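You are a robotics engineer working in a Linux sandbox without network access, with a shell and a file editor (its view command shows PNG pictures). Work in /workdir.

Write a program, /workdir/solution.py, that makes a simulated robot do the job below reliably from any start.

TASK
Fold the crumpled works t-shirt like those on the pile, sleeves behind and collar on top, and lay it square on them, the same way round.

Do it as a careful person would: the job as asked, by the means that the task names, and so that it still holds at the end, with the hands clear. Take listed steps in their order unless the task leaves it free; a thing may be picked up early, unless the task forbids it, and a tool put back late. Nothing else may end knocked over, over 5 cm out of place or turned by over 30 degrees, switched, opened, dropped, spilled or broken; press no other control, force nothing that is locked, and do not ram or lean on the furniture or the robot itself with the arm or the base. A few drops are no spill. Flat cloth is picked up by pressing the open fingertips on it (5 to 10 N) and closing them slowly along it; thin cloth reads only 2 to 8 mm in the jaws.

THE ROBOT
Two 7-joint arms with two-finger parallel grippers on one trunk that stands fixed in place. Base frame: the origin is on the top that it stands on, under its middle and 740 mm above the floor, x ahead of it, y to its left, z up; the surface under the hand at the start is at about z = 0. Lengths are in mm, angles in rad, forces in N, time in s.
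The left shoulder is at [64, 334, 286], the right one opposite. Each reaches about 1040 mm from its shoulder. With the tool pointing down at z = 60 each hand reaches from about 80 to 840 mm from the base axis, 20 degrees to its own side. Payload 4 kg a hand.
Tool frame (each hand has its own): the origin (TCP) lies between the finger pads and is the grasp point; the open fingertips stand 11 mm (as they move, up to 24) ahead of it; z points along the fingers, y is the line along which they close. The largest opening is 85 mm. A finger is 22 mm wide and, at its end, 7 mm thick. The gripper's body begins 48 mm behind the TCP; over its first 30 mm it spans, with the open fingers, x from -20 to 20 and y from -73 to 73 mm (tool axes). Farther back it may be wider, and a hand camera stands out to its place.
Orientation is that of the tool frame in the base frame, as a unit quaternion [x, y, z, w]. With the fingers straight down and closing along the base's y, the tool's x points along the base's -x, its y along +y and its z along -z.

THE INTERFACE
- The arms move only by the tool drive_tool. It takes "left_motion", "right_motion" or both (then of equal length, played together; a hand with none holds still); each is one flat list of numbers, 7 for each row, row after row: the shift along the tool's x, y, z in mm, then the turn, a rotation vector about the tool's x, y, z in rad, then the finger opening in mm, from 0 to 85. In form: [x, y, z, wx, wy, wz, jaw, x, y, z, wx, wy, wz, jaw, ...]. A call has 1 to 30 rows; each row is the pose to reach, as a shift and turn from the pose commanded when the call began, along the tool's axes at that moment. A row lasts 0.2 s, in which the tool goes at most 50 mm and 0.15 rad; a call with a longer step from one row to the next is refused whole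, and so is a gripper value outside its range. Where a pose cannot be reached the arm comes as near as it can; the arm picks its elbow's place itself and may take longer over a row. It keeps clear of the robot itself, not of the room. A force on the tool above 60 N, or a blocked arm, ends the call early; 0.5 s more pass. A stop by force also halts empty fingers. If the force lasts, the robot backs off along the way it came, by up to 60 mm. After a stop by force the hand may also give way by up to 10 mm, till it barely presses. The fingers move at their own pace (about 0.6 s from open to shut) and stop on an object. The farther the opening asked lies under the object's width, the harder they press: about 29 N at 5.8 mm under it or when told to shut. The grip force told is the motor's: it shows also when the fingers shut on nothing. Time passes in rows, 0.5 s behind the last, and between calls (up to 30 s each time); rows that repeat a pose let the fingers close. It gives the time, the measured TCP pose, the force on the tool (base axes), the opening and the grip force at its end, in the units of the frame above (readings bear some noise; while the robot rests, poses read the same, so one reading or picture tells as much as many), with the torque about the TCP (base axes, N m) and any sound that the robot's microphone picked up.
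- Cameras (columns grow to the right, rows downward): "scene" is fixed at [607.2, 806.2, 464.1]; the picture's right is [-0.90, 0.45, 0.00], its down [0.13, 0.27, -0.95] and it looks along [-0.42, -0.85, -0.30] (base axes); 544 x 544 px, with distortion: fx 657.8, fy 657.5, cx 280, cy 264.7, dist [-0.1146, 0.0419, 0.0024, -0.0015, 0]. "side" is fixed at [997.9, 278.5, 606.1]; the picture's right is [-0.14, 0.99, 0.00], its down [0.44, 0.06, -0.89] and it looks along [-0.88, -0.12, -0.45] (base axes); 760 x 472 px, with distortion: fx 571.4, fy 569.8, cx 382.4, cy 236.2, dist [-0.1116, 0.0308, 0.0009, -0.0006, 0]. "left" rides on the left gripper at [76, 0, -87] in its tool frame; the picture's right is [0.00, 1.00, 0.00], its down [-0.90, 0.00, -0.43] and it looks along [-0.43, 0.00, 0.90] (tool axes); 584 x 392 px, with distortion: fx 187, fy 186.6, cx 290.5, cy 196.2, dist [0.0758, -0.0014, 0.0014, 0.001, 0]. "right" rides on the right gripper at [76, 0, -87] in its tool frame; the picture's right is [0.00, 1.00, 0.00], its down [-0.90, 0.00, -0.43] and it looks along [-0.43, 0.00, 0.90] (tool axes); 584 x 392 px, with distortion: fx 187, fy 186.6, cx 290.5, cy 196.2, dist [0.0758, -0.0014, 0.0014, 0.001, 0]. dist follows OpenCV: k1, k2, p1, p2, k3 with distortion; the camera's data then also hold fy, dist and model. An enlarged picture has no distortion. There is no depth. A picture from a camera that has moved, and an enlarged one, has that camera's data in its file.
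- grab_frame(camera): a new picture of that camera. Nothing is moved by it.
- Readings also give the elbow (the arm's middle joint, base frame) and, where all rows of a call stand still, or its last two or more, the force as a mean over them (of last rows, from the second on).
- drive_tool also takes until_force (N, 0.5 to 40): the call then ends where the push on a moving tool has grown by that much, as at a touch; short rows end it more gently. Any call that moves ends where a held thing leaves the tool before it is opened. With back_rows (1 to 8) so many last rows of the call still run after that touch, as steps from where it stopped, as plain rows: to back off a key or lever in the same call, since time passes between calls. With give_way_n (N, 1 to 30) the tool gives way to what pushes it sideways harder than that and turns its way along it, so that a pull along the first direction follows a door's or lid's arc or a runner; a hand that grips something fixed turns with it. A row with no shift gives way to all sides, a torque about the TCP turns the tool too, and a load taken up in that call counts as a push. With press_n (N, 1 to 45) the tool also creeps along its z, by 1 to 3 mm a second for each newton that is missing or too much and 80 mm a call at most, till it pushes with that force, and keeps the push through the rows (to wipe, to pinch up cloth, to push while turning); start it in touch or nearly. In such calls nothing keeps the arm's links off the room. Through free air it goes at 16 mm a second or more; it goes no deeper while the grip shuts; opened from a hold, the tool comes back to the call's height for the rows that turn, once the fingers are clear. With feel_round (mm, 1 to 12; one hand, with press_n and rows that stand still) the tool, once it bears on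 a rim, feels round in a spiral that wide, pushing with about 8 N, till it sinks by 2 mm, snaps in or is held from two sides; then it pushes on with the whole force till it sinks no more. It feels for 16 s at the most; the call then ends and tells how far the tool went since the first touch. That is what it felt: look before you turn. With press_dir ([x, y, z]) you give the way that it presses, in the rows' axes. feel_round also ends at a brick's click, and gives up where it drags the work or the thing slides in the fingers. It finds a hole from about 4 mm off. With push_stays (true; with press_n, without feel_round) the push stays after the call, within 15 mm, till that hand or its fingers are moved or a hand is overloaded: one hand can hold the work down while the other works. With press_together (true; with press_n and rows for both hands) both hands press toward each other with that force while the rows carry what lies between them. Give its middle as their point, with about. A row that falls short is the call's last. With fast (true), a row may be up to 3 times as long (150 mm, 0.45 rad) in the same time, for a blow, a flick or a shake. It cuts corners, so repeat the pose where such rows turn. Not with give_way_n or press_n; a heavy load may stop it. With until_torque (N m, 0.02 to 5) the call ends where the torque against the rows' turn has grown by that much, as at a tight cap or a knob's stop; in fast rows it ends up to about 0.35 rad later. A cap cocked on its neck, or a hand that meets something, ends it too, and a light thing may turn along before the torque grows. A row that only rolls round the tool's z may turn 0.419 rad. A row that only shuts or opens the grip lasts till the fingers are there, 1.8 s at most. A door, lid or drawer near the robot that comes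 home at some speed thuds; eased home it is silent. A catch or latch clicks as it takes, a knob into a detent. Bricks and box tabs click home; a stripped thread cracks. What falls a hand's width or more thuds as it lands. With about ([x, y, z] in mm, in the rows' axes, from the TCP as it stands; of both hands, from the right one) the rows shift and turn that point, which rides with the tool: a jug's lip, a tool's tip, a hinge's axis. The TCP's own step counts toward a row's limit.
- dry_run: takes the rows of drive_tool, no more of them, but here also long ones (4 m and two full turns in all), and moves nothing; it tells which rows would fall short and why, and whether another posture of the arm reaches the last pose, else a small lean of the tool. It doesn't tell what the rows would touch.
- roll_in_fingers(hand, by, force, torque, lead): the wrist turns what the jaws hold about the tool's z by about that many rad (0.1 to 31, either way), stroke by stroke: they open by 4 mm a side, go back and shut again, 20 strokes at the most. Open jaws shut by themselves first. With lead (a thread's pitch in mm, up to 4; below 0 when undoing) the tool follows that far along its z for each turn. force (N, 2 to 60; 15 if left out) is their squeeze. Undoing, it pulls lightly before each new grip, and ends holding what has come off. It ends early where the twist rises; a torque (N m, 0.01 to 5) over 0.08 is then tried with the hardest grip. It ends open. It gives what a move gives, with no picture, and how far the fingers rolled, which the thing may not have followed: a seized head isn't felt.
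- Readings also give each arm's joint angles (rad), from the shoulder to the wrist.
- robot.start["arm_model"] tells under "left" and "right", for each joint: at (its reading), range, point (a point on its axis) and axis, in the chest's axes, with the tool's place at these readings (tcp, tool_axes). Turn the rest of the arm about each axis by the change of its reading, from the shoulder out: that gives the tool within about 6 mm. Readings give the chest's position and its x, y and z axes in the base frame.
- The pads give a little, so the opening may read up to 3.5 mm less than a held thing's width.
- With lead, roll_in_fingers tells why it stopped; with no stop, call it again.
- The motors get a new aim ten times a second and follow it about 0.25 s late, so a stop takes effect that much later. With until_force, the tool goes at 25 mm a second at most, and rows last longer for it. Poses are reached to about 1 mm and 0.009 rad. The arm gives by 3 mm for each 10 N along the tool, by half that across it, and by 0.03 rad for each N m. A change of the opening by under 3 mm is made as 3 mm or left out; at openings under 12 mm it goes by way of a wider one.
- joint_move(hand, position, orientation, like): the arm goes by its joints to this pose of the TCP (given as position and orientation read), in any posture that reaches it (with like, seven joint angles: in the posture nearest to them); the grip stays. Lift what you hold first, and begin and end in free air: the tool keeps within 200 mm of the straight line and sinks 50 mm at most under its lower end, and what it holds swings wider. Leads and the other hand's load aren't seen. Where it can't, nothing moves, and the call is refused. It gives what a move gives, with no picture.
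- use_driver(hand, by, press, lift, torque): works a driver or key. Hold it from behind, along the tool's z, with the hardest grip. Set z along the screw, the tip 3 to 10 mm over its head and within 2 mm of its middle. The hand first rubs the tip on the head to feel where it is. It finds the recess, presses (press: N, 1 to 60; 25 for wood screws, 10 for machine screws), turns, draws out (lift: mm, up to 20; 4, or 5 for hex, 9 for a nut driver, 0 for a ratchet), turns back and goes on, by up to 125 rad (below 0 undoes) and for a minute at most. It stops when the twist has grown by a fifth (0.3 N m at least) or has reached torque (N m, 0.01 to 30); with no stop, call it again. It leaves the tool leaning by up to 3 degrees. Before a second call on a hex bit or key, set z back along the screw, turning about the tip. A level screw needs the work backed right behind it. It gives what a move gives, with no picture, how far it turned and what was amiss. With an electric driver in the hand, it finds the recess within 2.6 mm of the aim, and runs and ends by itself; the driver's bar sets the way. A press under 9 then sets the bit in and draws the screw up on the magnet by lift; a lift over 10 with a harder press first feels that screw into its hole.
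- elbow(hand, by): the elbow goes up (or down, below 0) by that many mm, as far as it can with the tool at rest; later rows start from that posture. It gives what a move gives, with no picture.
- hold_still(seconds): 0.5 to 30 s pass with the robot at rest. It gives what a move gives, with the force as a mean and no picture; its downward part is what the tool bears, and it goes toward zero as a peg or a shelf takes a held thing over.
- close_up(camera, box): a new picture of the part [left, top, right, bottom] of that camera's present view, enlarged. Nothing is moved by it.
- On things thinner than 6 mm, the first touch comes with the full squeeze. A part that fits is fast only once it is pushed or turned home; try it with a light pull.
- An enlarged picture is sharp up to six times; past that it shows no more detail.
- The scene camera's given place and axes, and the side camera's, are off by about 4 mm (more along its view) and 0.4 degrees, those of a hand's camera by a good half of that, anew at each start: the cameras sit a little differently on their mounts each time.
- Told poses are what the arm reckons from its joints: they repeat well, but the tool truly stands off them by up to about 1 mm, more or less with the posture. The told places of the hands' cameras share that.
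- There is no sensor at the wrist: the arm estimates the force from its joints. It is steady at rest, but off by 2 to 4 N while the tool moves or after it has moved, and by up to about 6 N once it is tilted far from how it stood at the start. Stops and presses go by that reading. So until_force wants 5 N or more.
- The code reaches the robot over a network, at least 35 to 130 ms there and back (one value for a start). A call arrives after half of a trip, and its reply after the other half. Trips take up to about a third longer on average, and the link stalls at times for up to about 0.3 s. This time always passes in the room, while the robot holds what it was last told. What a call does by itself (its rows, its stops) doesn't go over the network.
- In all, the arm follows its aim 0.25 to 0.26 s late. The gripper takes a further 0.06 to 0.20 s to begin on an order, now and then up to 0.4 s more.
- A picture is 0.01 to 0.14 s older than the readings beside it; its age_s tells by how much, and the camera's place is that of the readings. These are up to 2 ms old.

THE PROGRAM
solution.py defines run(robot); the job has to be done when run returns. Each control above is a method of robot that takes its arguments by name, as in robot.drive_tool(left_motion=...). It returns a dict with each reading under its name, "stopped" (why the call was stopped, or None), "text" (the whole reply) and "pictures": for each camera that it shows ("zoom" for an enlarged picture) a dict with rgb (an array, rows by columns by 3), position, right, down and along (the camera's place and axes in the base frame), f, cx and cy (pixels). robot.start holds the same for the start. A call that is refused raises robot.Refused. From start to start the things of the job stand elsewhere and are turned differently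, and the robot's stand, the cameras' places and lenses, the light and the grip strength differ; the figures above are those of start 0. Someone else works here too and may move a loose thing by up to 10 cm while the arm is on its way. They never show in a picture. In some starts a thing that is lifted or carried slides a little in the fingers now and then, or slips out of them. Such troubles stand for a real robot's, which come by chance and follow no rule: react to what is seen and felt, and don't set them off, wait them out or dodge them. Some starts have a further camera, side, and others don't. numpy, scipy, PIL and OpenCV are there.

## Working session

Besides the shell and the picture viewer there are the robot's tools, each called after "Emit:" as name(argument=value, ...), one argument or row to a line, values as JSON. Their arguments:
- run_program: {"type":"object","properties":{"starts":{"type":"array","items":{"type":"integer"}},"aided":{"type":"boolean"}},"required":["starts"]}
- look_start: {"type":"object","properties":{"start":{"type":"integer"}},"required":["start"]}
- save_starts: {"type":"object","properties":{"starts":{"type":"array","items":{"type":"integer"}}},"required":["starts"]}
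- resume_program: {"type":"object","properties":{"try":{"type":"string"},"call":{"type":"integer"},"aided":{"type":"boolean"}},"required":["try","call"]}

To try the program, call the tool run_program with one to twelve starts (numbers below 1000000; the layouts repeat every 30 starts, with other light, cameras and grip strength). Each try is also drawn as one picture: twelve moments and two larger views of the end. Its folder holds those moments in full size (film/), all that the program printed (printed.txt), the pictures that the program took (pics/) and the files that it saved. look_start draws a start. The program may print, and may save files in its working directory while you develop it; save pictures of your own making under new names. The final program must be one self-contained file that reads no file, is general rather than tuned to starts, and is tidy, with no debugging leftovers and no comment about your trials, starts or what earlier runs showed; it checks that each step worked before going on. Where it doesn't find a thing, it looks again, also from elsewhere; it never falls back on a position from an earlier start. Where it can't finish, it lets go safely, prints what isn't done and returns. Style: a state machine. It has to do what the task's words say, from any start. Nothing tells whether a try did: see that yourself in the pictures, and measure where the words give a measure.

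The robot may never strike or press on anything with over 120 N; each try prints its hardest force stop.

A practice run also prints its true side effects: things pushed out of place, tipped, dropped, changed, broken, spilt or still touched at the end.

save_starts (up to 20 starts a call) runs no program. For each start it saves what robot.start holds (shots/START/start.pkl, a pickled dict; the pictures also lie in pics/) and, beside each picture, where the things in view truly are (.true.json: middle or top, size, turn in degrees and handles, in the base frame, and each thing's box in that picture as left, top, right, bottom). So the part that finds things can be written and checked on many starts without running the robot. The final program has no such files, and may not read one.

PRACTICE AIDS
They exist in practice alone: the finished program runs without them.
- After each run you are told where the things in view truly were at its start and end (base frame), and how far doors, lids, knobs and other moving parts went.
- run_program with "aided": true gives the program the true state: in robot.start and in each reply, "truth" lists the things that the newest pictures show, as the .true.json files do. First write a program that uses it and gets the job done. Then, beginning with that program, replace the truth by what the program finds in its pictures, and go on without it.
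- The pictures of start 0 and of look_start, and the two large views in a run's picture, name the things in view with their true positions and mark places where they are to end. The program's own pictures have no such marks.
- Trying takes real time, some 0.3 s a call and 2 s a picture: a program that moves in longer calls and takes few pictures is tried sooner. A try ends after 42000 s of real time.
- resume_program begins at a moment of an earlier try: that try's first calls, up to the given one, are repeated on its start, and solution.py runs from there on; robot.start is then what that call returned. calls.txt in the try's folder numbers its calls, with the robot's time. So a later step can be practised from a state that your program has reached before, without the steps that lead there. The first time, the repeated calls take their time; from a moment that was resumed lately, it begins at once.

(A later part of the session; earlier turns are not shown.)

```bash
cd /workdir; cat prog/c_job.py | sed -n 1,420p
```

```text
class Shirt:
    """The measures of the t-shirt, in mm."""

    HALF_BODY = 225.0
    DIAGONAL = 740.0          # between the pinches at a sleeve's tip and at the opposite corner of the hem
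    SPAN = 690.0              # between the pinches at the tips of both sleeves
    HEM_DROP = 495.0          # how far the hem hangs under the held sleeves
    PIT_TO_FOLD = 90.0        # from an armpit to the cross fold
    TOP_TO_FOLD = 187.0       # from the line between the sleeves' tips to the cross fold
    COLLAR_DROP = 371.0       # how far the collar hangs under the held cross fold
    SIDE_HOLDS = vec(22, 240)  # from the cross fold to the pinches on the side fold
    SLEEVE_DROP = 490.0       # how far the far sleeve hangs under the held side fold


AHEAD, ACROSS = heading(0.0), heading(PI / 2)


class Job:
    """The state machine: each state does one step, checks it and gives the next state."""

    TIME_LIMIT = 520.0
    REFOLD_UNTIL = 340.0
    MISHAP_LIMIT = 8
    HANG_HEIGHT = 850.0
    SHOW_HEIGHT = 570.0

    def __init__(self, robot):
        self.body = Body(robot)
        self.arms = self.body.arms
        self.cameras = {camera: picture for camera, picture in robot.start["pictures"].items() if camera not in HANDS}
        self.fixtures = [(LEVEL, 95)] + [(at_height(arm.shoulder, 0), 50) for arm in self.arms.values()]
        self.bench = self.logo = self.home = self.pile = None
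        self.station = self.hem_at = self.fold_at = self.side_hands = None
        self.first_hand, self.first_way, self.twist = None, -0.5, 2.1
        self.hung = self.span = self.drop = self.lobe_place = self.hem_hand = None
        self.pile_pushed = self.pile_placed = self.rough_hold = False
        self.poor_holds = self.missed_tips = 0
        self.undone = ["the shirt is not folded and on the pile"]

    def run(self):
        state, mishaps = self.survey, 0
        while state:
            try:
                state = state()
            except (Mishap, self.body.robot.Refused) as mishap:
                print("Set back:", mishap)
                mishaps += 1
                closing = state in (self.give_up, self.return_pile, self.finish)
                state = (None if state == self.finish else self.finish) if closing else self.recover
            late = self.body.reading["time"] > self.TIME_LIMIT or mishaps > self.MISHAP_LIMIT
            if late and state in (self.recover, self.pick_up, self.place_pile, self.take_lowest):
                state = self.give_up
        print("Not done: " + "; ".join(self.undone) if self.undone else "The shirt lies folded on the pile.")

    # Room and reach

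    def clear(self, points):
        """The distance from points on the bench to its edges and to the robot's feet."""
        return np.minimum.reduce([self.bench.inside(points), *(length((points - centre)[..., :2]) - radius for centre, radius in self.fixtures)])

    def room(self, points):
        """The distance from points on the bench to the nearest edge or thing."""
        return np.minimum(self.clear(points), self.pile.outside(points))

    def lane(self, pile, shift):
        """How far a pile that slides by that shift passes from the robot's feet."""
        return min(pile.outside(np.linspace(centre, centre - shift, 8)).min() - radius for centre, radius in self.fixtures)

    def reach(self, hand, points):
        """How far points lie inside the ring in which that hand can pinch upright."""
        distance = length((points - self.arms[hand].shoulder)[..., :2])
        return np.minimum(distance - 245, 770 - distance)

    def ease(self, poses):
        """The least margin of these poses of the hands: of reach, and from the robot, the bench and its back panel."""
        margins, links = [], []
        for hand, wish in poses.items():
            axes, elbow, _, strain = self.arms[hand].stance(wish)
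            starts, ends = self.arms[hand].links(wish[:3], axes, elbow)
            links.append((starts[:, None], ends[:, None]))
            margins += [np.min(gap(*links[-1], *Body.MAST) - Arm.RADII[:, None] - Body.MAST_RADII),
                        np.min(self.bench.off_panel(np.linspace(starts, ends, 5)) - Arm.RADII), 100 - 3000 * strain,
                        np.min(ends[2:6, 2] - Arm.RADII[2:6]), 300 * (2.9 - abs(wrap(wish[3] - self.arms[hand].outward(wish))))]
        if len(links) == 2:
            margins.append(np.min(gap(*links[0], links[1][0][:, 0], links[1][1][:, 0]) - Arm.RADII[:, None] - Arm.RADII))
        return min(margins)

    def ease_of(self, ways):
        return min(self.ease(dict(zip(ways, poses))) for poses in zip(*ways.values()))

    def easiest(self, hand, poses, enough):
        """The first of these poses that has enough margin beside the other arm as it stands, or else the best."""
        return max(poses, key=lambda wish: min(self.ease({hand: wish, other(hand): self.body.pose(other(hand))}), enough))

    def headroom(self, hand, points):
        """The margin of that hand when it holds something up at these points."""
        distance, nearest = length((points - self.arms[hand].shoulder)[..., :2]), np.interp(points[..., 2], [300, 500, 800], [150, 290, 400])
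        return np.minimum.reduce([distance - nearest, 800 - distance, self.bench.off_panel(points) - 50, points[..., 0] - 150])

    def best_spot(self, margins, angles=(0.0,)):
        """The spot ahead of the robot, and the direction there, whose least margin is greatest."""
        points = Site(LEVEL, 0.0).at(*np.mgrid[200:601:10, -400:401:10].reshape(2, -1))
        merits = np.array([np.min(margins(points, heading(angle)), axis=0) for angle in angles])
        i, j = np.unravel_index(np.argmax(merits), merits.shape)
        return points[j], heading(angles[i])

    def waiting(self, hand):
        """A pose out on the hand's own side."""
        poses = [pose(at_height(self.arms[hand].shoulder + distance * heading(SIDE[hand] * angle), 330), 0.0)
                 for distance, angle in ((390, 0.35), (390, 0.1), (350, -0.15), (310, -0.5))]
        return max(poses, key=lambda wish: min(self.ease({hand: wish}), 50))

    def raised(self, hand, height):
        """The hand's present pose, lifted to that height if it is lower."""
        return self.body.offset(hand, max(0, height - self.body.tip(hand)[2]) * UP)

    def hands_along(self, way):
        """The hands in their order along that direction."""
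        return sorted(HANDS, key=lambda hand: self.arms[hand].shoulder @ way)

    def upright(self, hand, tip, closing, tilt=LEVEL):
        """A pose whose fingers close along the given direction."""
        return pose(tip, self.arms[hand].easier_yaw(tip, bearing(closing) + PI / 2), tilt)

    def facing(self, hand, tip, way, tilt=LEVEL):
        """A pose with the camera that way, as nearly as the wrist allows."""
        out = self.arms[hand].outward(tip)
        return pose(tip, out + np.clip(wrap(bearing(way) - out), -1.7, 1.7), tilt)

    def dangling(self, hand, tip):
        """A pose that holds the shirt up, turned so that its bulk leads when it is trailed toward the hand's own side."""
        out = self.arms[hand].outward(tip)
        return pose(tip, out + np.clip(wrap(SIDE[hand] * PI / 2 + self.twist - out), -2.4, 2.4))

    def at_rim(self, hand, tip, outward):
        """A pose for a pinch at the cloth's rim: with the camera outward, unless something stands there."""
        poses = [self.facing(hand, tip, outward)]
        for tilt, angle in ((0, 0.7), (0.3, 0.7), (0.3, 1.4), (0.5, 1.4)):
            for way in map(heading, bearing(outward) + vec(angle, -angle)):
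                poses.append(self.facing(hand, tip, way, -tilt * way))
        return self.easiest(hand, poses, 25)

    def overhead(self, hand, centre, wide_way, height=440.0):
        """A pose from which the hand's camera sees the bench round a point."""
        wish = self.upright(hand, at_height(centre, height), wide_way)
        for _ in range(3):
            axes = self.arms[hand].stance(wish)[0]
            eye, sight = wish[:3] + axes @ (76, 0, -111), axes @ (-0.09, 0, 1)
            wish[:2] += 0.6 * (centre - eye + sight * eye[2] / sight[2])[:2]
        return wish

    def nearest_hand(self, point):
        return max((hand for hand in HANDS if hand not in self.body.holding), key=lambda hand: self.reach(hand, point))

    def fixed_views(self):
        return [self.body.view(camera) for camera in self.cameras]

    def show_place(self):
        """The fixed camera that best sees a shirt held out by both hands, and the site at which to hold it."""
        def margins(points, way):
            across, sight = np.cross(UP, way), view.place - points
            marks = [points + v * across + z * UP for v, z in ((-230, 70), (230, 70), (0, 300))]
            posts = []
            for post, radius in [(arm.shoulder, 70) for arm in self.arms.values()] + [(Body.MAST[0, 2], 35)]:
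                share = ((view.place - post) @ way) / (sight @ way + 1e-3)
                aside = np.abs((view.place - post) @ across - share * (sight @ across))
                posts.append(np.where((share > 0) & (share < 1), 48 + (aside - 240 * share - radius) / 4, 100))
            return [*(3 * self.headroom(hand, points + SIDE[hand] * 370 * across + self.SHOW_HEIGHT * UP) + 50 for hand in HANDS),
                    *map(view.inside, marks), *(self.pile.off_sight(view.place, mark) for mark in marks), *posts,
                    300 * (np.abs(unit(sight - 300 * UP) @ way) - 0.5), 50 + self.room(points) / 5,
                    75 - np.abs(points @ ACROSS) / 8 - 50 * abs(way @ ACROSS)]

        places = []
        for camera, picture in self.cameras.items():
            view = View(picture, self.body, camera)
            spot, way = self.best_spot(margins, np.arange(-0.8, 0.9, 0.1))
            places.append((min(margins(spot, way)) - 12 * (camera != "scene"), camera, Site(spot, bearing(way))))
        return max(places, key=lambda place: place[0])[1:]

    # The ways of the three drapes

    def spread_ways(self, site, span=Shirt.SPAN, drop=Shirt.HEM_DROP):
        """Lays the shirt down with its hem at the site, and ends with the sleeves as far apart as there is room."""
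        high = drop + self.pile.top
        for last in np.arange(span / 2, 190, -25):
            stops = [(span / 2, -10, high + 40, 0), (span / 2, -10, high, 0), (span / 2, 330, high - 330, 0.5), (last, 450, 75, 0.8)]
            ways = {hand: [pose(site.at(side * u, v, z), site.angle, tilt * site.v) for u, v, z, tilt in stops]
                    for side, hand in zip((-1, 1), self.hands_along(site.u))}
            if self.ease({hand: way[-1] for hand, way in ways.items()}) > 25:
                break
        return ways

    def half_fold_ways(self, site, span=2 * Shirt.HALF_BODY - 30):
        """Lays the shirt down collar first, so that its lower part comes to lie underneath and the fold at the site."""
        ways = {}
        for side, hand in zip((-1, 1), self.hands_along(site.u)):
            u = side * span / 2
            stops = [(411, Shirt.COLLAR_DROP + 50, 0.5), (406, Shirt.COLLAR_DROP + 12, 0.5), (331, Shirt.COLLAR_DROP - 65, 0.4),
                     (0, 12 + self.pile.surface(site.at(u, 0)), 0)]
            ways[hand] = [pose(site.at(u, v, z), site.angle, tilt * site.v) for v, z, tilt in stops]
        return ways

    def side_hold(self, site, u, v, z=0.0, tilt=0.0):
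        """A pose on the side fold, with the camera along it and away from the robot."""
        return pose(site.at(u, v, z), bearing(np.copysign(1, site.v @ AHEAD) * site.v), tilt * site.u)

    def side_fold_ways(self, pile, hands):
        """Lays the far sleeve and side on the pile, and the shirt's front back over them."""
        half = pile.width / 2
        stops = [(half - 226, 10, Shirt.SLEEVE_DROP + 55, 0), (half - 226, 10, Shirt.SLEEVE_DROP + 5, 0), (half + 33, 10, 280, 0.6),
                 (12, 4, 118, 0.6), (18 - half, 0, 26, 0.6)]
        return {hand: [self.side_hold(pile.site, u, v + along - pile.long / 2, pile.top + z, tilt) for u, v, z, tilt in stops]
                for along, hand in zip(Shirt.SIDE_HOLDS + (2, 5), hands)}

    def plan(self):
        """Chooses the nearest place for the pile at which both hands can do all three drapes; tells whether there is one."""
        def merit(ways, site):
            return min(self.ease_of(ways), self.clear(site.at(np.linspace(-1, 1, 5) * Shirt.HALF_BODY, 0)).min(), 25)

        best, home = -15.0, self.home
        for u, v in sorted(((u, v) for u in range(-450, 151, 25) for v in (0, 130, 170, 210, 250)), key=lambda at: abs(at[0]) + at[1]):
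            pile, cost = home.shifted(u, v), (abs(u) + v) / 100 + 8 * bool(u or v)
            sides, hands = max((min(self.ease_of(self.side_fold_ways(pile.shifted(slack, 0), hands)) for slack in (-20, 20)), hands)
                               for hands in (HANDS, HANDS[::-1]))
            margin = min(sides, self.lane(home, v * home.site.v), self.lane(pile, -u * home.site.u), 25,
                         self.bench.inside(pile.site.at(0, pile.long / 2)) - 30)
            if margin - cost > best:
                spread, hem_at = max((merit(self.spread_ways(site), site) - i, (0, along))
                                     for i, along in enumerate((-171, -215, -260)) for site in [pile.site.shifted(0, along)])
                halve, fold_at = max((merit(self.half_fold_ways(site), site) - i - j, (aside, along))
                                     for i, aside in enumerate(range(-140, -341, -40)) for j, along in enumerate((-190, -215, -240))
                                     for site in [pile.site.shifted(aside, along)])
                if min(margin, spread, halve) - cost > best:
                    best = min(margin, spread, halve) - cost
                    self.station, self.hem_at, self.fold_at, self.side_hands = pile, hem_at, fold_at, hands
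            if best > 25 - cost:
                break
        return best > -15

    # Steps that several states use

    def look_at_pile(self, either_way=False, hand=None):
        """Measures where the pile stands; gives the view."""
        site = self.pile.site
        hand = hand or self.nearest_hand(site.origin)
        for height, wide_way in ((420, site.v), (470, site.u)):
            self.body.move({hand: [self.overhead(hand, site.origin, wide_way, height)]}, jaw=85)
            view = self.body.view(hand)
            pile = self.pile.refit(view, either_way)
            if pile:
                self.pile = pile
                return view
        raise Mishap("the pile does not show where it was")

    def stroke(self, hand, start, way, shift, tilt, roll):
        """The poses of a push in which the open fingertips skim the bench, so that they meet the lowest shirt of the pile."""
        wish, poses = self.upright(hand, start + 15 * tilt * way, np.cross(UP, way), tilt * way) + pose(LEVEL, roll), []
        for offset in (-24 * way, shift / 2, shift, shift - 35 * way):
            x, y, z = self.arms[hand].stance(wish + pose(offset, 0))[0][2]
            poses.append(wish + pose(offset + (4 + 11 * abs(x) + 49 * abs(y) + 13 * z) * UP, 0))
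        return [poses[0] + pose(265 * UP, 0), poses[0] + pose(90 * UP, 0), *poses, poses[-1] + pose(265 * UP, 0)]

    def push_pile(self, goal, tolerance):
        """Slides the pile there with two fingertips at its side, and looks whether it has come."""
        body = self.body
        free = [hand for hand in HANDS if hand not in body.holding]
        idle = {hand: self.waiting(hand) if hand in free else body.pose(hand) for hand in HANDS}
        lag = 0.0
        for _ in range(5):
            pile, rest = self.pile, goal.origin - self.pile.site.origin
            if length(rest) < tolerance:
                return True
            legs = [(np.sign(rest @ axis) * axis, abs(rest @ axis), size / 2) for axis, size in ((goal.u, pile.width), (goal.v, pile.long))]
            way, distance, half = max(legs, key=lambda leg: (self.lane(pile, leg[1] * leg[0]) > 0, leg[1]))
            aside = rest - distance * way
            start, shift = pile.site.origin - (half + 13) * way, distance * way + unit(aside) * min(length(aside), 0.1 * distance)
            near = min(free, key=lambda hand: length(start + shift / 2 - self.arms[hand].shoulder))
            strokes = [(hand, self.stroke(hand, start, way, shift + lag * way, tilt, roll)) for hand in free
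                       for tilt, roll in ((0.4 * (way @ unit(pile.site.origin) > 0.3), 0), (0, 0), (-0.12, 0), (-0.12, PI))]
            hand, poses = max(strokes, key=lambda stroke: min(20, *(self.ease({**idle, stroke[0]: wish}) for wish in stroke[1])) + 35 * (stroke[0] == near))
            body.move({**{resting: [idle[resting]] for resting in free}, hand: [poses[0] + pose(130 * way + 40 * UP, 0), poses[0]]}, jaw=85)
            body.raise_elbows([hand])
            body.move({hand: poses[1:3]})
            body.move({hand: poses[3:5]}, step=22)
            body.move({hand: poses[5:]})
            body.raise_elbows([hand])
            pile.site = Site(pile.site.origin + shift, goal.angle)
            self.look_at_pile(hand=hand)
            lag = np.clip(lag + (pile.site.origin - self.pile.site.origin) @ way, 0, 20)
        return length(goal.origin - self.pile.site.origin) < tolerance

    def loose_cloth(self, chart):
        """The largest piece of cloth on the bench beside the pile."""
        mask = chart.largest(chart.cloth & (self.pile.outside(chart.points) > 22) & (self.bench.inside(chart.points) > -20), 2500)
        if mask is None:
            raise Mishap("no cloth shows where the shirt should lie")
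        return mask

    def pinch_tip(self, hand, guess, way):
        """Looks for the end of the lying cloth in that direction and pinches it."""
        for _ in range(3):
            over = self.at_rim(hand, guess + 20 * way, way)
            self.body.move({hand: [over + pose(270 * (UP - over[4:]), 0)]}, jaw=85)
            chart = Map([self.body.view(hand)], Site(guess, bearing(way)), (-260, 240), (-190, 190))
            tip, inward = chart.outmost(self.loose_cloth(chart), way)
            spot = tip + 20 * inward
            if length(tip - guess) < 150 or self.room(tip) < 25:
                if self.room(spot) < 25 or self.reach(hand, spot) < -60:
                    raise Mishap("the tip of the cloth lies out of reach")
                if self.body.pinch({hand: self.at_rim(hand, spot, -inward)}, 45):
                    return
            guess = tip
        raise Mishap("the fingers got no hold of the tip")

    def lower_edge(self, view, site, long, top):
        """Places along a site's v axis, and how high over each the cloth ends that hangs from that height."""
        z, v = np.mgrid[10:top - 65:5, -long:long + 1:5]
        points = site.at(0 * v, v, z)
        colours, seen = view.read(points)
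        blue = ndimage.binary_opening(is_blue(colours) & seen & (self.pile.off_sight(view.place, points) > 15))
        labels, count = ndimage.label(blue | ~seen & ndimage.binary_closing(blue, np.ones((1, 30))))
        if count == 0:
            raise Mishap("no shirt hangs from the hands")
        cloth = labels == 1 + np.argmax(np.bincount(labels.ravel())[1:])
        rows = np.where(cloth.any(0), cloth.argmax(0), len(z) - 1)
        sure = seen[np.maximum(rows - 2, 0), np.arange(len(rows))]
        sure[[0, -1]] = True
        return v[0], np.interp(v[0], v[0, sure], z[rows[sure], 0])

    def between_hands(self):
        return length(self.body.tip("left") - self.body.tip("right"))

    def holds(self, site, u, z, places):
        """Poses of hands that hold the cloth out along a site's v axis."""
        return {hand: self.facing(hand, site.at(u, v, z), SIDE[hand] * site.v + site.u) for hand, v in places.items()}

    @staticmethod
    def ways_of(stops):
        return {hand: [stop[hand] for stop in stops] for hand in HANDS}

    def stretch(self, longest):
        """Draws the held cloth taut; gives the distance between the hands then."""
        left, right = map(self.body.tip, HANDS)
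        pull = unit(left - right) * (longest - length(left - right)) / 2
        self.body.feel({hand: [self.body.offset(hand, SIDE[hand] * pull)] for hand in HANDS}, 6)
        return self.between_hands()

    def hang_up(self, holder):
        """Lifts the shirt over the bench, out of the way of the pile and of the other arm."""
        body, idle = self.body, other(holder)
        spot, _ = self.best_spot(lambda points, _: [
            self.bench.inside(points), self.headroom(holder, points + self.HANG_HEIGHT * UP) + 50,
            (length(points - at_height(self.arms[holder].shoulder, 0)) - 420) / 3,
            *(pile.outside(points) / 3 for pile in (self.pile, self.station)), length(points - at_height(self.arms[idle].shoulder, 0)) / 8])
        top = self.dangling(holder, spot + self.HANG_HEIGHT * UP)
        steps = [self.raised(holder, 200), top - pose(300 * UP, 0), top] if length(top[:3] - body.tip(holder)) > 40 else [top]
        body.move({holder: steps, idle: [self.raised(idle, 200), self.waiting(idle)]}, jaw=85)

    def look_down(self, hand, centre, wide_way):
        """Lifts both open hands off the cloth and looks at it with one."""
        body, idle = self.body, other(hand)
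        clear = {h: body.offset(h, 130 * UP - 30 * body.tool(h)[1][:, 2]) for h in HANDS}
        body.move({hand: [clear[hand], self.overhead(hand, centre, wide_way)], idle: [clear[idle], self.waiting(idle)]}, jaw=85)
        body.raise_elbows()
        return body.view(hand)

    # States

    def survey(self):
        """Finds the pile, its height and the bench's edges."""
        body = self.body
        body.move({hand: [body.offset(hand, (500 - body.tip(hand)[2]) * UP)] for hand in HANDS})
        views = self.fixed_views()
        for angles in ((-0.3, 0.5), (1.3,), (2.1,)):
            for hand in HANDS:
                for angle in SIDE[hand] * vec(*angles):
                    body.swing(hand, pose(at_height(self.arms[hand].shoulder + 370 * heading(angle), 540), angle, 0.3 * heading(angle)))
                    views.append(body.view(hand))
            self.pile = Pile.search(views)
            if self.pile:
                break
        else:
            self.undone.append("no pile was found")
            return self.finish
        self.look_at_pile(either_way=True)
        site = self.pile.site
        hand = self.nearest_hand(site.origin)
        wish = self.upright(hand, site.at(0, 0, 100), site.u)
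        body.move({hand: [wish + pose(200 * UP, 0), wish]}, jaw=0)
        if body.feel({hand: [wish - pose(90 * UP, 0)]}, 6):
            self.pile.top = body.tip(hand)[2]
        body.move({hand: [wish + pose(200 * UP, 0)]}, jaw=85)
        view = self.look_at_pile()
        self.bench, self.logo, self.home = Bench(view, self.pile), Logo(view, self.pile), self.pile.shifted(0, 0)
        if not self.plan():
            self.undone.append("there is no place for the pile at which both hands reach it")
            return self.finish
        self.first_hand = self.hands_along(self.pile.site.u)[0]
        for hand in HANDS:
            body.swing(hand, self.waiting(hand) + pose(190 * UP, 0))
        return self.pick_up

    def pick_up(self):
        """Pinches the lying shirt at a tip of its rim."""
        body, hand, site = self.body, self.first_hand, self.pile.site
        spot, _ = self.best_spot(lambda points, _: [self.room(points), 360 - points @ AHEAD, *(self.reach(h, points) for h in HANDS)])
        body.move({hand: [self.overhead(hand, spot, site.u)], other(hand): [self.waiting(other(hand))]}, jaw=85)
        chart = Map([body.view(hand), body.view(other(hand)), *self.fixed_views()], Site(LEVEL, 0.0), (-100, 800), (-700, 700), 4.0, 15.0)
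        mask = self.loose_cloth(chart)
        ways = map(heading, site.angle + self.first_way + vec(0, 0.5, -0.5, 1.0, -1.0, 1.7, -1.7, 2.5, -2.5))
        tips = [(tip, way) for way in ways for tip, inward in [chart.outmost(mask, way)]
                if self.room(tip + 20 * inward) > 35 and self.reach(hand, tip) > -20]
        if not tips:
            self.first_hand = other(hand)
            raise Mishap("the shirt lies out of reach")
        self.missed_tips += 1
        self.pinch_tip(hand, *tips[(self.missed_tips - 1) % len(tips)])
        self.missed_tips = 0
```

```bash
cd /workdir; cat prog/c_job.py | sed -n 420,700p
```

```text
        self.missed_tips = 0
        return self.take_lowest if self.pile_placed else self.place_pile

    def place_pile(self):
        """With the shirt hung up, checks that the pile is still at home and slides it to where it is worked on."""
        self.hang_up(*self.body.holding)
        self.look_at_pile()
        if not self.pile_pushed and length(self.pile.site.origin - self.home.site.origin) > 25:
            self.home = self.pile.shifted(0, 0)
            self.plan()
        self.pile_pushed = True
        if not self.push_pile(self.station.site, 24):
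            raise Mishap("the pile does not come to its working place")
        self.pile_placed = True
        return self.take_lowest

    def hanging_length(self, holder):
        """Measures with the other hand's camera, held low and level, how far the shirt hangs from this one."""
        body, hand = self.body, other(holder)
        top, arm = body.tip(holder), self.arms[hand]
        ways = map(heading, bearing(top - arm.shoulder - 300 * AHEAD) + vec(0, -0.3, 0.3, -0.6, 0.6, -0.9, 0.9))
        poses = [self.upright(hand, at_height(top - 380 * way, 130), way, 0.9 * way) for way in ways]
        body.move({hand: [self.easiest(hand, [p for p in poses if arm.stance(p)[0][:, 2] @ unit(p[4:]) > 0.6] or poses, 40)]})
        for height in (top[2], top[2] - 300):
            if height < top[2]:
                body.move({holder: [self.dangling(holder, at_height(top, height))]}, rest=3)
            view = body.view(hand)
            with suppress(Mishap):
                return height - self.lower_edge(view, Site(top, bearing(top - view.place)), 150, height)[1].min()
        raise Mishap("no shirt hangs from the hand")

    def take_lowest(self):
        """Hangs the shirt from one hand, trails its lowest tip on the bench and pinches that with the other."""
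        body = self.body
        holder, = body.holding
        taker = other(holder)
        self.hang_up(holder)
        self.hung = min(self.hanging_length(holder), Shirt.DIAGONAL + 50)

        def trail(points, way):
            return points - 160 * way + (self.hung + 85) * UP, points + 390 * way + max(self.hung - 270, 130) * UP

        spot, way = self.best_spot(lambda points, way: [
            self.room(points), self.room(points + 130 * way), self.reach(taker, points) + 70,
            *(np.minimum(self.headroom(holder, tip) + 60, self.bench.off_panel(tip) - 30) for tip in trail(points, way)),
            length(points - 160 * way - at_height(self.arms[taker].shoulder, 0)) - 140], SIDE[holder] * np.arange(0.9, 2.0, 0.1))
        start, end = trail(spot, way)
        start = self.dangling(holder, start)
        body.move({taker: [self.waiting(taker)]})
        body.move({holder: [start]}, step=30, rest=2)
        body.raise_elbows([holder], slack=True)
        body.move({holder: [pose(end, start[3] + self.arms[holder].outward(end) - self.arms[holder].outward(start))]})
        body.raise_elbows()
        self.pinch_tip(taker, spot, -way)
        return self.drop_one_hold if self.rough_hold else self.examine

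    def examine(self):
        """Draws the shirt taut before a fixed camera; its lower edge tells what the hands hold."""
        body, width = self.body, self.between_hands()
        camera, site = self.show_place()
        tops = self.holds(site, 0, self.SHOW_HEIGHT, {hand: SIDE[hand] * width / 2 for hand in HANDS})
        body.move({hand: [self.raised(hand, 250), top] for hand, top in tops.items()})
        body.raise_elbows(slack=True)
        self.span = self.stretch(Shirt.DIAGONAL + 70) - 15
        v, edge = self.lower_edge(body.view(camera), site, 380, self.SHOW_HEIGHT)
        drops = self.SHOW_HEIGHT - edge
        low = drops > drops.max() - 45
        ends = dict(zip(HANDS, v[low][[-1, 0]]))
        rises = {hand: drops.max() - np.interp(end + 50 * SIDE[hand], v, drops) for hand, end in ends.items()}
        gentle, steep = sorted(HANDS, key=rises.get)
        if self.span > Shirt.SPAN - 90 and rises[gentle] > 130 and np.ptp(v[low]) > 370 and drops.max() > Shirt.HEM_DROP - 50:
            self.drop = np.median(drops[low])
            return self.spread
        if self.span > Shirt.SPAN - 50 and rises[gentle] < 120 and rises[steep] > 145:
            self.drop, self.lobe_place, self.hem_hand = drops.max(), ends[steep] - 35 * SIDE[steep], steep
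            return self.take_sleeve
        return self.drop_one_hold

    def drop_one_hold(self):
        """Lets the shirt swing down, to start over: from the older hold, turned another way, if that seems to be on a tip."""
        body = self.body
        self.poor_holds += 1
        older, newer = body.holding
        hand = older
        if self.hung > Shirt.DIAGONAL - 80 and self.poor_holds % 3 and not self.rough_hold:
            hand, self.twist = newer, self.twist + 2 * PI / 3
        self.rough_hold = False
        spot, _ = self.best_spot(lambda points, _: [self.room(points) - 40, *(self.headroom(h, points + self.SHOW_HEIGHT * UP) for h in HANDS)])
        body.move(self.ways_of([self.holds(Site(spot, 0.0), 0, self.SHOW_HEIGHT, {hand: SIDE[hand] * 240, other(hand): -SIDE[hand] * 30})]))
        body.let_go([hand])
        return self.take_lowest

    def take_sleeve(self):
        """With the diagonal held, trails the free sleeve on the bench; the hand that has the hem changes to it."""
        body, hem_hand, sleeve_hand = self.body, self.hem_hand, other(self.hem_hand)
        places = {hand: SIDE[hand] * self.span / 2 - self.lobe_place for hand in HANDS}
        stops = [(55, self.drop + 30), (-90, self.drop - 55), (-160, self.drop - 130)]

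        def margins(points, way):
            across = np.cross(UP, way)
            tips = [(hand, points + u * way + v * across + z * UP) for hand, v in places.items() for u, z in stops]
            return [self.room(points + 30 * way), self.room(points - 120 * way), self.reach(hem_hand, points) + 40,
                    self.bench.inside(points - 160 * way + places[sleeve_hand] * across) + 230,
                    *(np.minimum(self.headroom(hand, tip) + 100, self.bench.off_panel(tip) - 30) for hand, tip in tips)]

        spot, way = self.best_spot(margins, np.arange(-0.2, 0.21, 0.1))
        site = Site(spot, bearing(way))
        ways = self.ways_of([self.holds(site, u, z, places) for u, z in stops])
        body.move({hand: way[:1] for hand, way in ways.items()}, step=32)
        ways[hem_hand] += self.holds(site, -175, 70, {hem_hand: places[hem_hand] - 50 * SIDE[hem_hand]}).values()
        ways[sleeve_hand] += self.holds(site, -160, self.drop - 150, {sleeve_hand: places[sleeve_hand] - 100 * SIDE[sleeve_hand]}).values()
        body.move({hand: way[1:] for hand, way in ways.items()}, step=32)
        body.let_go([hem_hand])
        body.move({hem_hand: [body.offset(hem_hand, 120 * UP)]})
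        self.pinch_tip(hem_hand, spot + 25 * way, unit(way + 0.45 * SIDE[hem_hand] * site.v))
        return self.examine

    def spread(self):
        """Lays the shirt over the pile by its sleeves."""
        body, ways = self.body, self.spread_ways(self.pile.site.shifted(*self.hem_at), self.span, self.drop)
        body.move({hand: way[:1] for hand, way in ways.items()}, rest=2)
        body.raise_elbows()
        body.move({hand: way[1:] for hand, way in ways.items()}, step=40)
        body.let_go(HANDS)
        return self.fold_across

    def find_seams(self, views, site):
        """The places on the side seams, under the armpits, where the cross fold ends."""
        chart = Map(views, site, (-380, 380), (0, 560))
        shirt, v, seams = chart.largest(chart.cloth, 100000), chart.v[:, 0], []
        if shirt is None:
            raise Mishap("the shirt does not lie open")
        for side in (-1, 1):
            outward = side * chart.u
            edge = np.where(~shirt & (outward > 100), outward, 380).min(1)
            waist = np.median(edge[np.abs(v - 260) < 30])
            by_top = np.median(np.where(shirt, chart.v, 0).max(0)[np.abs(outward[0] - 170) < 40]) - Shirt.TOP_TO_FOLD
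            by_pit = min(v[(v > 270) & (edge > waist + 45)], default=0) - Shirt.PIT_TO_FOLD
            fold = by_pit if abs(by_pit - by_top) < 55 else by_top
            if fold < 150 or not self.pile.width / 2 + 22 < waist < 310:
                raise Mishap("the shirt does not lie open")
            seams.append(site.at(side * (np.median(edge[np.abs(v - fold) < 20]) - 14), fold))
        return seams

    def fold_across(self):
        """Lifts the shirt by its side seams and lays it down with its lower part underneath."""
        body, site, fold = self.body, self.pile.site.shifted(*self.hem_at), self.pile.site.shifted(*self.fold_at)
        hands = self.hands_along(site.u)
        for _ in range(3):
            body.move({hand: [body.offset(hand, 70 * UP - 110 * site.v), pose(site.at(u, 200, 290), site.angle)]
                       for hand, u in zip(hands, (-230, 150))}, jaw=85)
            body.raise_elbows()
            seams = self.find_seams([body.view(hand) for hand in hands], site)
            if body.pinch({hand: pose(seam, site.angle) for hand, seam in zip(hands, seams)}, 50):
                break
        else:
            raise Mishap("the fingers got no hold of the side seams")
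        ways = self.half_fold_ways(fold, min(length(seams[0] - seams[1]), 400))
        body.move({hand: [body.offset(hand, 280 * UP), way[0]] for hand, way in ways.items()})
        ways = self.half_fold_ways(fold, self.stretch(2 * Shirt.HALF_BODY + 5))
        body.move({hand: way[1:] for hand, way in ways.items()})
        body.let_go(HANDS, 40)
        return self.fold_sides

    def find_side_fold(self, view, site):
        """Checks the halved shirt; gives the place where its side fold meets the cross fold."""
        hands = self.hands_along(site.u)
        middle = self.logo.find(view, site.shifted(0, self.pile.long / 2 - 20), self.pile.surface)
        if middle is None:
            self.first_hand, self.first_way = hands[1], PI
            raise Mishap("the shirt does not lie front up")
        u, v = site.of(middle.origin)
        u -= self.pile.width / 2
        chart = Map([view], site, (u - 12, u + 12), (-90, 200), height=self.pile.surface)
        fold = chart.v[chart.largest(chart.cloth)].min() if chart.cloth.any() else v
        if abs(v - fold + 10 - self.pile.long / 2) > 26 and self.body.reading["time"] < self.REFOLD_UNTIL:
            self.first_hand, self.first_way = hands[0], PI
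            raise Mishap("the cross fold lies at the wrong place")
        return u, fold

    def fold_sides(self):
        """Lifts the halved shirt by a side fold and lays it on the pile with both sides and sleeves behind."""
        body, site, hands = self.body, self.pile.site.shifted(*self.fold_at), self.side_hands
        for _ in range(3):
            u, fold = self.find_side_fold(self.look_down(hands[1], site.at(-50, 150), site.u), site)
            spots = {hand: self.side_hold(site, u, fold + along) for hand, along in zip(hands, Shirt.SIDE_HOLDS)}
            body.move({hand: [spot + pose(250 * UP, 0)] for hand, spot in spots.items()})
            if body.pinch(spots, 50):
                break
        else:
            raise Mishap("the fingers got no hold of the side fold")
        ways = self.side_fold_ways(self.pile, hands)
        body.move({hand: [body.offset(hand, 300 * UP), way[0]] for hand, way in ways.items()}, rest=3)
        body.raise_elbows()
        body.move({hand: way[1:] for hand, way in ways.items()}, step=30)
        body.let_go(HANDS, 28)
        body.move({hand: [body.offset(hand, -50 * body.tool(hand)[1][:, 2])] for hand in HANDS}, step=25)
        return self.inspect

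    def flaws(self, view):
        """What a view from above shows to be wrong with the folded shirt."""
        site, height = self.pile.site, self.pile.top + 28
        middle = self.logo.find(view, site, height)
        if middle is None:
            return ["the shirt's front does not show on the pile"]
        chart = Map([view], site, (-240, 240), (-280, 280), height=height)
        u, v = middle.of(chart.points)
        plain = (np.abs(u) < 108) & (v > -150) & (v < 128) & ~((v > -85) & (v < 55))
        cloth = chart.largest(ndimage.binary_opening(chart.cloth, iterations=2))
        checks = {"the shirt lies askew on the pile": np.abs(site.of(middle.origin)).max() > 28 or abs(middle.angle - site.angle) > 0.16,
                  "the shirt sticks out over the pile": cloth is not None and self.pile.outside(chart.points[cloth]).max() > 28,
                  "the folded shirt is creased": chart.creases(plain) > 0.12}
        return [flaw for flaw, found in checks.items() if found]

    def inspect(self):
        """Compares the folded shirt with the pile under it."""
        site = self.pile.site
        flaws = self.flaws(self.look_down(self.side_hands[1], site.origin, site.v))
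        if flaws and self.body.reading["time"] < self.REFOLD_UNTIL:
            print("To be folded again:", "; ".join(flaws))
            return self.lift_off
        self.undone = flaws
        return self.return_pile

    def lift_off(self):
        """Takes a badly folded shirt off the pile, by its collar if it can."""
        site = self.pile.site
        hand, idle = self.hands_along(site.u)
        self.body.move({idle: [self.waiting(idle)]})
        for u, v in ((-70, 145), (-100, 100), (-110, 20)):
            spot = self.facing(hand, site.at(u, v, self.pile.top + 10), -site.u)
            self.body.move({hand: [spot + pose(200 * UP, 0)]})
            if self.body.pinch({hand: spot}, 55):
                self.rough_hold = True
                return self.place_pile
        self.undone = ["the shirt lies on the pile, but is not folded neatly"]
        return self.return_pile

    def recover(self):
        """Goes on from one hand that still has the shirt, or else from the shirt as it lies."""
        body = self.body
        if self.home is None:
            return self.survey
        body.holding = [hand for hand in body.holding if body.has_cloth(hand)][-1:]
        free = [hand for hand in HANDS if hand not in body.holding]
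        body.let_go(free)
        body.move({hand: [self.raised(hand, 250)] for hand in free})
        body.raise_elbows(free)
        if not body.holding:
            return self.pick_up
        return self.take_lowest if self.pile_placed else self.place_pile

    def give_up(self):
        """Puts the shirt down on the bench."""
        body = self.body
        if body.holding:
            spot, _ = self.best_spot(lambda points, _: [self.room(points)])
            body.let_go(body.holding[1:] or [other(body.holding[0])])
            hand, = body.holding
            body.move({other(hand): [self.waiting(other(hand))], hand: [self.facing(hand, spot + 600 * UP, AHEAD)]})
            body.move({hand: [self.facing(hand, spot + 110 * UP, AHEAD)]})
            body.let_go([hand])
        return self.return_pile if self.home else self.finish

    def return_pile(self):
        """Slides the pile back to where it stood."""
        if not self.push_pile(self.home.site, 30):
            self.undone.append("the pile is not back in its place")
        return self.finish

    def finish(self):
        """Opens the hands and lifts them clear."""
        body = self.body
        body.holding = []
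        body.move({hand: [self.raised(hand, 330)] for hand in HANDS}, jaw=85)
        return None


def run(robot):
    Job(robot).run()
```

```bash
cd /workdir; cat prog/a_motion.py
```

```text
"""Folds the crumpled t-shirt and lays it on the pile of folded ones.

The shirt is hung from its lowest tip, hand after hand, until the hands have its diagonal; the tip that
then hangs lowest is the other sleeve. Held by both sleeves it is laid out. Lifting it by a fold line and
laying it down again tucks the rest behind: first the lower half, then, on the pile, both sides.
"""
from contextlib import suppress

import cv2
import numpy as np
from scipy import ndimage
from scipy.spatial.transform import Rotation

PI = np.pi
UP = np.array([0.0, 0.0, 1.0])
LEVEL = np.zeros(3)
HANDS = ("left", "right")
SIDE = {"left": 1, "right": -1}


class Mishap(Exception):
    """A step did not give what it should."""


def vec(*values):
    return np.array(values, float)


def length(v):
    return np.linalg.norm(v, axis=-1)


def unit(v):
    return v / (length(v)[..., None] + 1e-9)


def heading(angle):
    return vec(np.cos(angle), np.sin(angle), 0.0)


def bearing(v):
    return float(np.arctan2(v[1], v[0]))


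def wrap(angle):
    return (angle + PI) % (2 * PI) - PI


def at_height(p, z):
    return vec(p[0], p[1], z)


def turn(rotation_vector):
    return Rotation.from_rotvec(rotation_vector).as_matrix()


def turn_between(first, second):
    return Rotation.from_matrix(first.T @ second).as_rotvec()


def other(hand):
    return HANDS[hand == "left"]


def pose(tip, yaw, tilt=LEVEL):
    """A hand's pose: its shut fingertips, the way its camera stands out, and the way its fingers tilt."""
    return np.r_[tip, yaw, tilt]


def gap(a, b, c, d):
    """Distances between the line pieces a-b and c-d."""
    e, f, g = b - a, d - c, a - c
    ee, ef, ff, eg, fg = ((p * q).sum(-1) for p, q in ((e, e), (e, f), (f, f), (e, g), (f, g)))
    s = np.clip((ef * fg - ff * eg) / (ee * ff - ef * ef + 1e-3), 0, 1)
    t = np.clip((ef * s + fg) / (ff + 1e-6), 0, 1)
    s = np.clip((ef * t - eg) / (ee + 1e-6), 0, 1)
    return length(g + s[..., None] * e - t[..., None] * f)


class Site:
    """Level axes on the bench: u to the right of a shirt as one looks at it, v toward its collar."""

    def __init__(self, origin, angle):
        self.origin, self.angle = at_height(origin, 0), angle
        self.u, self.v = heading(angle), heading(angle + PI / 2)

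    def at(self, u, v, z=0.0):
        return self.origin + np.multiply.outer(u, self.u) + np.multiply.outer(v, self.v) + np.multiply.outer(z, UP)

    def of(self, p):
        return (p - self.origin) @ self.u, (p - self.origin) @ self.v

    def shifted(self, u, v, angle=0.0):
        return Site(self.at(u, v), self.angle + angle)


class Arm:
    """The geometry of one arm with its elbow up."""

    UPPER, FORE, HAND, FINGER = 421.0, 314.0, 334.0, 24.0
    LEANS = np.arange(-0.9, 2.2, 0.01)
    RADII = vec(48, 48, 44, 44, 26, 24, 16)

    def __init__(self, model, chest):
        points = np.array(model["point"]) + chest
        self.shoulder = at_height(points[0], points[1][2])
        self.sense = np.sign(model["axis"][0][2])

    def outward(self, p):
        return bearing(p[:3] - self.shoulder)

    def easier_yaw(self, p, yaw):
        """Of the two yaws that give the same closing line, the one that turns the wrist less."""
        return yaw if abs(wrap(yaw - self.outward(p))) < PI / 2 else yaw + PI

    def stance(self, wish):
        """Tilts the hand as little more as the arm needs. Gives the tool's axes, elbow, wrist and strain."""
        tip, yaw = wish[:3], wish[3]
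        tilts = wish[4:] + np.outer(self.LEANS, heading(self.outward(tip)))
        angle = length(tilts)[:, None]
        fingers = unit(tilts) * np.sin(angle) - UP * np.cos(angle)
        wrist = tip - self.HAND * fingers
        reach = wrist - self.shoulder
        span, out = length(reach), reach * (1, 1, 0)
        bend = np.arccos(np.clip((span ** 2 - self.UPPER ** 2 - self.FORE ** 2) / (2 * self.UPPER * self.FORE), -1, 1))
        rise = np.arctan2(length(out), reach[:, 2]) - np.arctan2(self.FORE * np.sin(bend), self.UPPER + self.FORE * np.cos(bend))
        elbow = self.shoulder + self.UPPER * (unit(out) * np.sin(rise)[:, None] + np.outer(np.cos(rise), UP))
        flex = np.arccos(np.clip((unit(wrist - elbow) * fingers).sum(1), -1, 1))
        strain = np.maximum.reduce([(span - np.interp(tip[2], [60, 280], [724, 705])) / 300, bend - 2.42, flex - 1.85,
                                    (130 - out @ heading(self.outward(tip))) / 300, 0 * span])
        i = np.argmin(100 * strain + np.abs(self.LEANS))
        axes = turn(np.cross(tilts[i], UP)) @ np.column_stack([heading(yaw), heading(yaw - PI / 2), -UP])
        return axes, elbow[i], wrist[i], strain[i]

    def links(self, tip, axes, elbow):
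        """The ends of the rods, RADII thick, that enclose the arm."""
        x, y, z = axes.T
        wrist, palm = tip - self.HAND * z, tip - 85 * z
        ends = [(at_height(self.shoulder, 0), self.shoulder), (self.shoulder, elbow), (elbow, wrist), (wrist, palm - 45 * z),
                (palm - 45 * y, palm + 45 * y), (palm - 40 * z, palm + 76 * x - 35 * z), (palm, tip - 12 * z)]
        return np.array(ends).transpose(1, 0, 2)

    def joints(self, wish):
        """Rough joint angles for a pose."""
        axes, elbow, wrist, _ = self.stance(wish)
        out = self.outward(wrist)
        upper, fore, hand = (np.arctan2(d @ heading(out), d[2]) % (2 * PI) for d in (elbow - self.shoulder, wrist - elbow, axes[:, 2]))
        return [float(wrap(q)) for q in (self.sense * out, upper, 0, fore - upper, 0, hand - fore, self.sense * (wish[3] - out))]


class Body:
    """The robot's moves in the base frame."""

    MAST = np.array([[[0, 0, 0], [-90, 0, 105], [-10, 0, 110]], [[0, 0, 60], [75, 0, 105], [-185, 0, 740]]], float)
    MAST_RADII = vec(48, 26, 20)

    def __init__(self, robot):
        self.robot, self.reading = robot, robot.start
        chest = vec(*robot.start["chest position"])
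        self.arms = {hand: Arm(robot.start["arm_model"][hand], chest) for hand in HANDS}
        self.jaw = {hand: 85.0 for hand in HANDS}
        self.holding = []

    def tool(self, hand):
        return vec(*self.reading[hand + "_position"]), Rotation.from_quat(self.reading[hand + "_orientation"]).as_matrix()

    def tip(self, hand):
        point, axes = self.tool(hand)
        return point + Arm.FINGER * axes[:, 2]

    def pose(self, hand):
        tip, axes = self.tip(hand), self.tool(hand)[1]
        tilt = unit(at_height(axes[:, 2], 0)) * np.arccos(np.clip(-axes[2, 2], -1, 1))
        return pose(tip, bearing(turn(np.cross(UP, tilt)) @ axes[:, 0]), tilt)

    def offset(self, hand, shift):
        return self.pose(hand) + pose(shift, 0)

    def has_cloth(self, hand):
        return self.jaw[hand] == 0 and self.reading[hand + "_width"] > 1.0

    def rods(self):
        """Starts, ends and radii of the rods that enclose the robot as it stands."""
        links = [self.arms[h].links(self.tip(h), self.tool(h)[1], vec(*self.reading[h + "_elbow"])) for h in HANDS]
        return (*np.concatenate([*links, self.MAST], axis=1), np.r_[Arm.RADII, Arm.RADII, self.MAST_RADII])

    def drive(self, rows, **options):
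        """Plays rows of (fingertip, axes, opening) for each hand, from where the hands stand."""
        motions = {}
        for hand, path in rows.items():
            origin, start = self.tool(hand)
            motions[hand + "_motion"] = [float(x) for tip, axes, jaw in path for x in (
                *(start.T @ (tip - Arm.FINGER * axes[:, 2] - origin)), *turn_between(start, axes), jaw)]
            self.jaw[hand] = path[-1][2]
        self.reading = self.robot.drive_tool(**motions, **options)

    def rows(self, ways, step):
        """Cuts the hands' ways into rows. Gives them with the number of the leg that each belongs to."""
        def unwound(hand, wish):
            out = self.arms[hand].outward(wish)
            return pose(at_height(wish, max(wish[2], -10 * (self.jaw[hand] == 85))), out + wrap(wish[3] - out), wish[4:])

        stops = {hand: [unwound(hand, wish) for wish in (self.pose(hand), *way)] for hand, way in ways.items()}
        last = {hand: (self.tip(hand), self.tool(hand)[1]) for hand in ways}
        rows, legs = {hand: [] for hand in ways}, []
        for leg in range(max(map(len, ways.values()))):
            fine, cost = {}, np.full(16, 1e-4)
            for hand, way in ways.items():
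                wishes = np.linspace(stops[hand][min(leg, len(way))], stops[hand][min(leg + 1, len(way))], 17)[1:]
                fine[hand] = [last[hand]] + [(wish[:3], self.arms[hand].stance(wish)[0]) for wish in wishes]
                last[hand] = fine[hand][-1]
                tips, axes = map(np.array, zip(*fine[hand]))
                turns = Rotation.from_matrix(axes[:-1].transpose(0, 2, 1) @ axes[1:]).magnitude()
                shifts = length(np.diff(tips - Arm.FINGER * axes[:, :, 2], axis=0))
                cost = np.maximum.reduce([cost, shifts / step, turns / 0.14])
            total = np.r_[0, np.cumsum(cost)]
            for k in np.interp(np.linspace(0, total[-1], int(np.ceil(total[-1])) + 1)[1:], total, np.arange(17)):
                i = min(int(k), 15)
                legs.append(leg)
                for hand, path in fine.items():
                    (tip, axes), (next_tip, next_axes) = path[i:i + 2]
                    rows[hand].append((tip + (next_tip - tip) * (k - i), axes @ turn(turn_between(axes, next_axes) * (k - i)), self.jaw[hand]))
        return rows, legs

    def move(self, ways, step=47.0, jaw=None, rest=0):
        """Takes the hands together through their lists of poses, and checks that what they hold comes along."""
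        self.jaw.update({hand: float(jaw) for hand in ways if jaw is not None and hand not in self.holding})
        setbacks = 0
        while True:
            rows, legs = self.rows(ways, step)
            self.drive({hand: (path + path[-1:] * rest)[:30] for hand, path in rows.items()})
            self.check_holds()
            misses = np.max([[length(tip - self.tip(hand)) for tip, _, _ in path[:30]] for hand, path in rows.items()], axis=0)
            stuck = self.reading["stopped"] or misses[-1] > 14
            if not stuck and len(legs) <= 30:
                return
            setbacks += bool(stuck)
            if setbacks > 2:
                raise Mishap(f"the hands did not get there ({self.reading['stopped']})")
            if stuck:
                self.raise_elbows(ways)
            leg = legs[min(np.argmin(misses) + 1, len(legs) - 1)] if stuck else legs[30]
            ways = {hand: way[min(leg, len(way) - 1):] for hand, way in ways.items()}

    def feel(self, ways, force):
        """Moves slowly until something resists; tells whether anything did."""
        self.drive({hand: path[:30] for hand, path in self.rows(ways, 20.0)[0].items()}, until_force=force)
        self.check_holds()
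        return bool(self.reading["stopped"])

    def swing(self, hand, wish):
        """Goes by the joints, which leaves the elbow up."""
        arm = self.arms[hand]
        axes = arm.stance(wish)[0]
        try:
            self.reading = self.robot.joint_move(
                hand=hand, position=(wish[:3] - Arm.FINGER * axes[:, 2]).tolist(), like=arm.joints(wish),
                orientation=Rotation.from_matrix(axes).as_quat().tolist())
        except self.robot.Refused:
            self.move({hand: [wish]})

    def raise_elbows(self, hands=HANDS, slack=False):
        """Mends the posture of arms that have drifted away from elbow up; by the joints only where no cloth is taut."""
        for hand in hands:
            arm, now = self.arms[hand], self.pose(hand)
            astray = arm.stance(now)[1] - self.reading[hand + "_elbow"]
            drift = np.abs(vec(*self.reading[hand + "_joint angles"]) - arm.joints(now))[:3].max()
            if drift > 0.65 and now[2] > 240 and (slack or hand not in self.holding):
                self.swing(hand, now)
            elif length(astray) > (30 if drift > 0.5 else 80):
                with suppress(self.robot.Refused):
                    self.reading = self.robot.elbow(hand=hand, by=float(max(astray[2], 0) + 15))

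    def set_jaws(self, hands, openings, **options):
        self.drive({hand: [(self.tip(hand), self.tool(hand)[1], float(jaw)) for jaw in openings] for hand in hands}, **options)

    def pinch(self, spots, jaw):
        """Comes down on lying cloth, presses and shuts. If a hand gets none, all of these let go again."""
        self.move({hand: [spot + pose(110 * UP, 0), spot + pose(10 * UP, 0)] for hand, spot in spots.items()}, jaw=jaw)
        self.set_jaws(spots, [jaw] * 6, press_n=7)
        self.set_jaws(spots, [0.7 * jaw, 0.4 * jaw, 0], press_n=7)
        if self.reading["stopped"]:
            self.set_jaws(spots, [0, 0], press_n=7)
        if all(map(self.has_cloth, spots)):
            self.holding += spots
            return True
        self.set_jaws(spots, [jaw])
        self.move({hand: [self.offset(hand, 120 * UP)] for hand in spots})
        return False

    def let_go(self, hands, jaw=50):
        self.holding = [hand for hand in self.holding if hand not in hands]
        self.set_jaws(hands, [jaw])

    def check_holds(self):
        kept = [hand for hand in self.holding if self.has_cloth(hand)]
        if kept != self.holding:
            self.holding = kept
            raise Mishap("the cloth slipped out of the fingers")

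    def view(self, camera):
        return View(self.robot.grab_frame(camera=camera)["pictures"][camera], self, camera)
```

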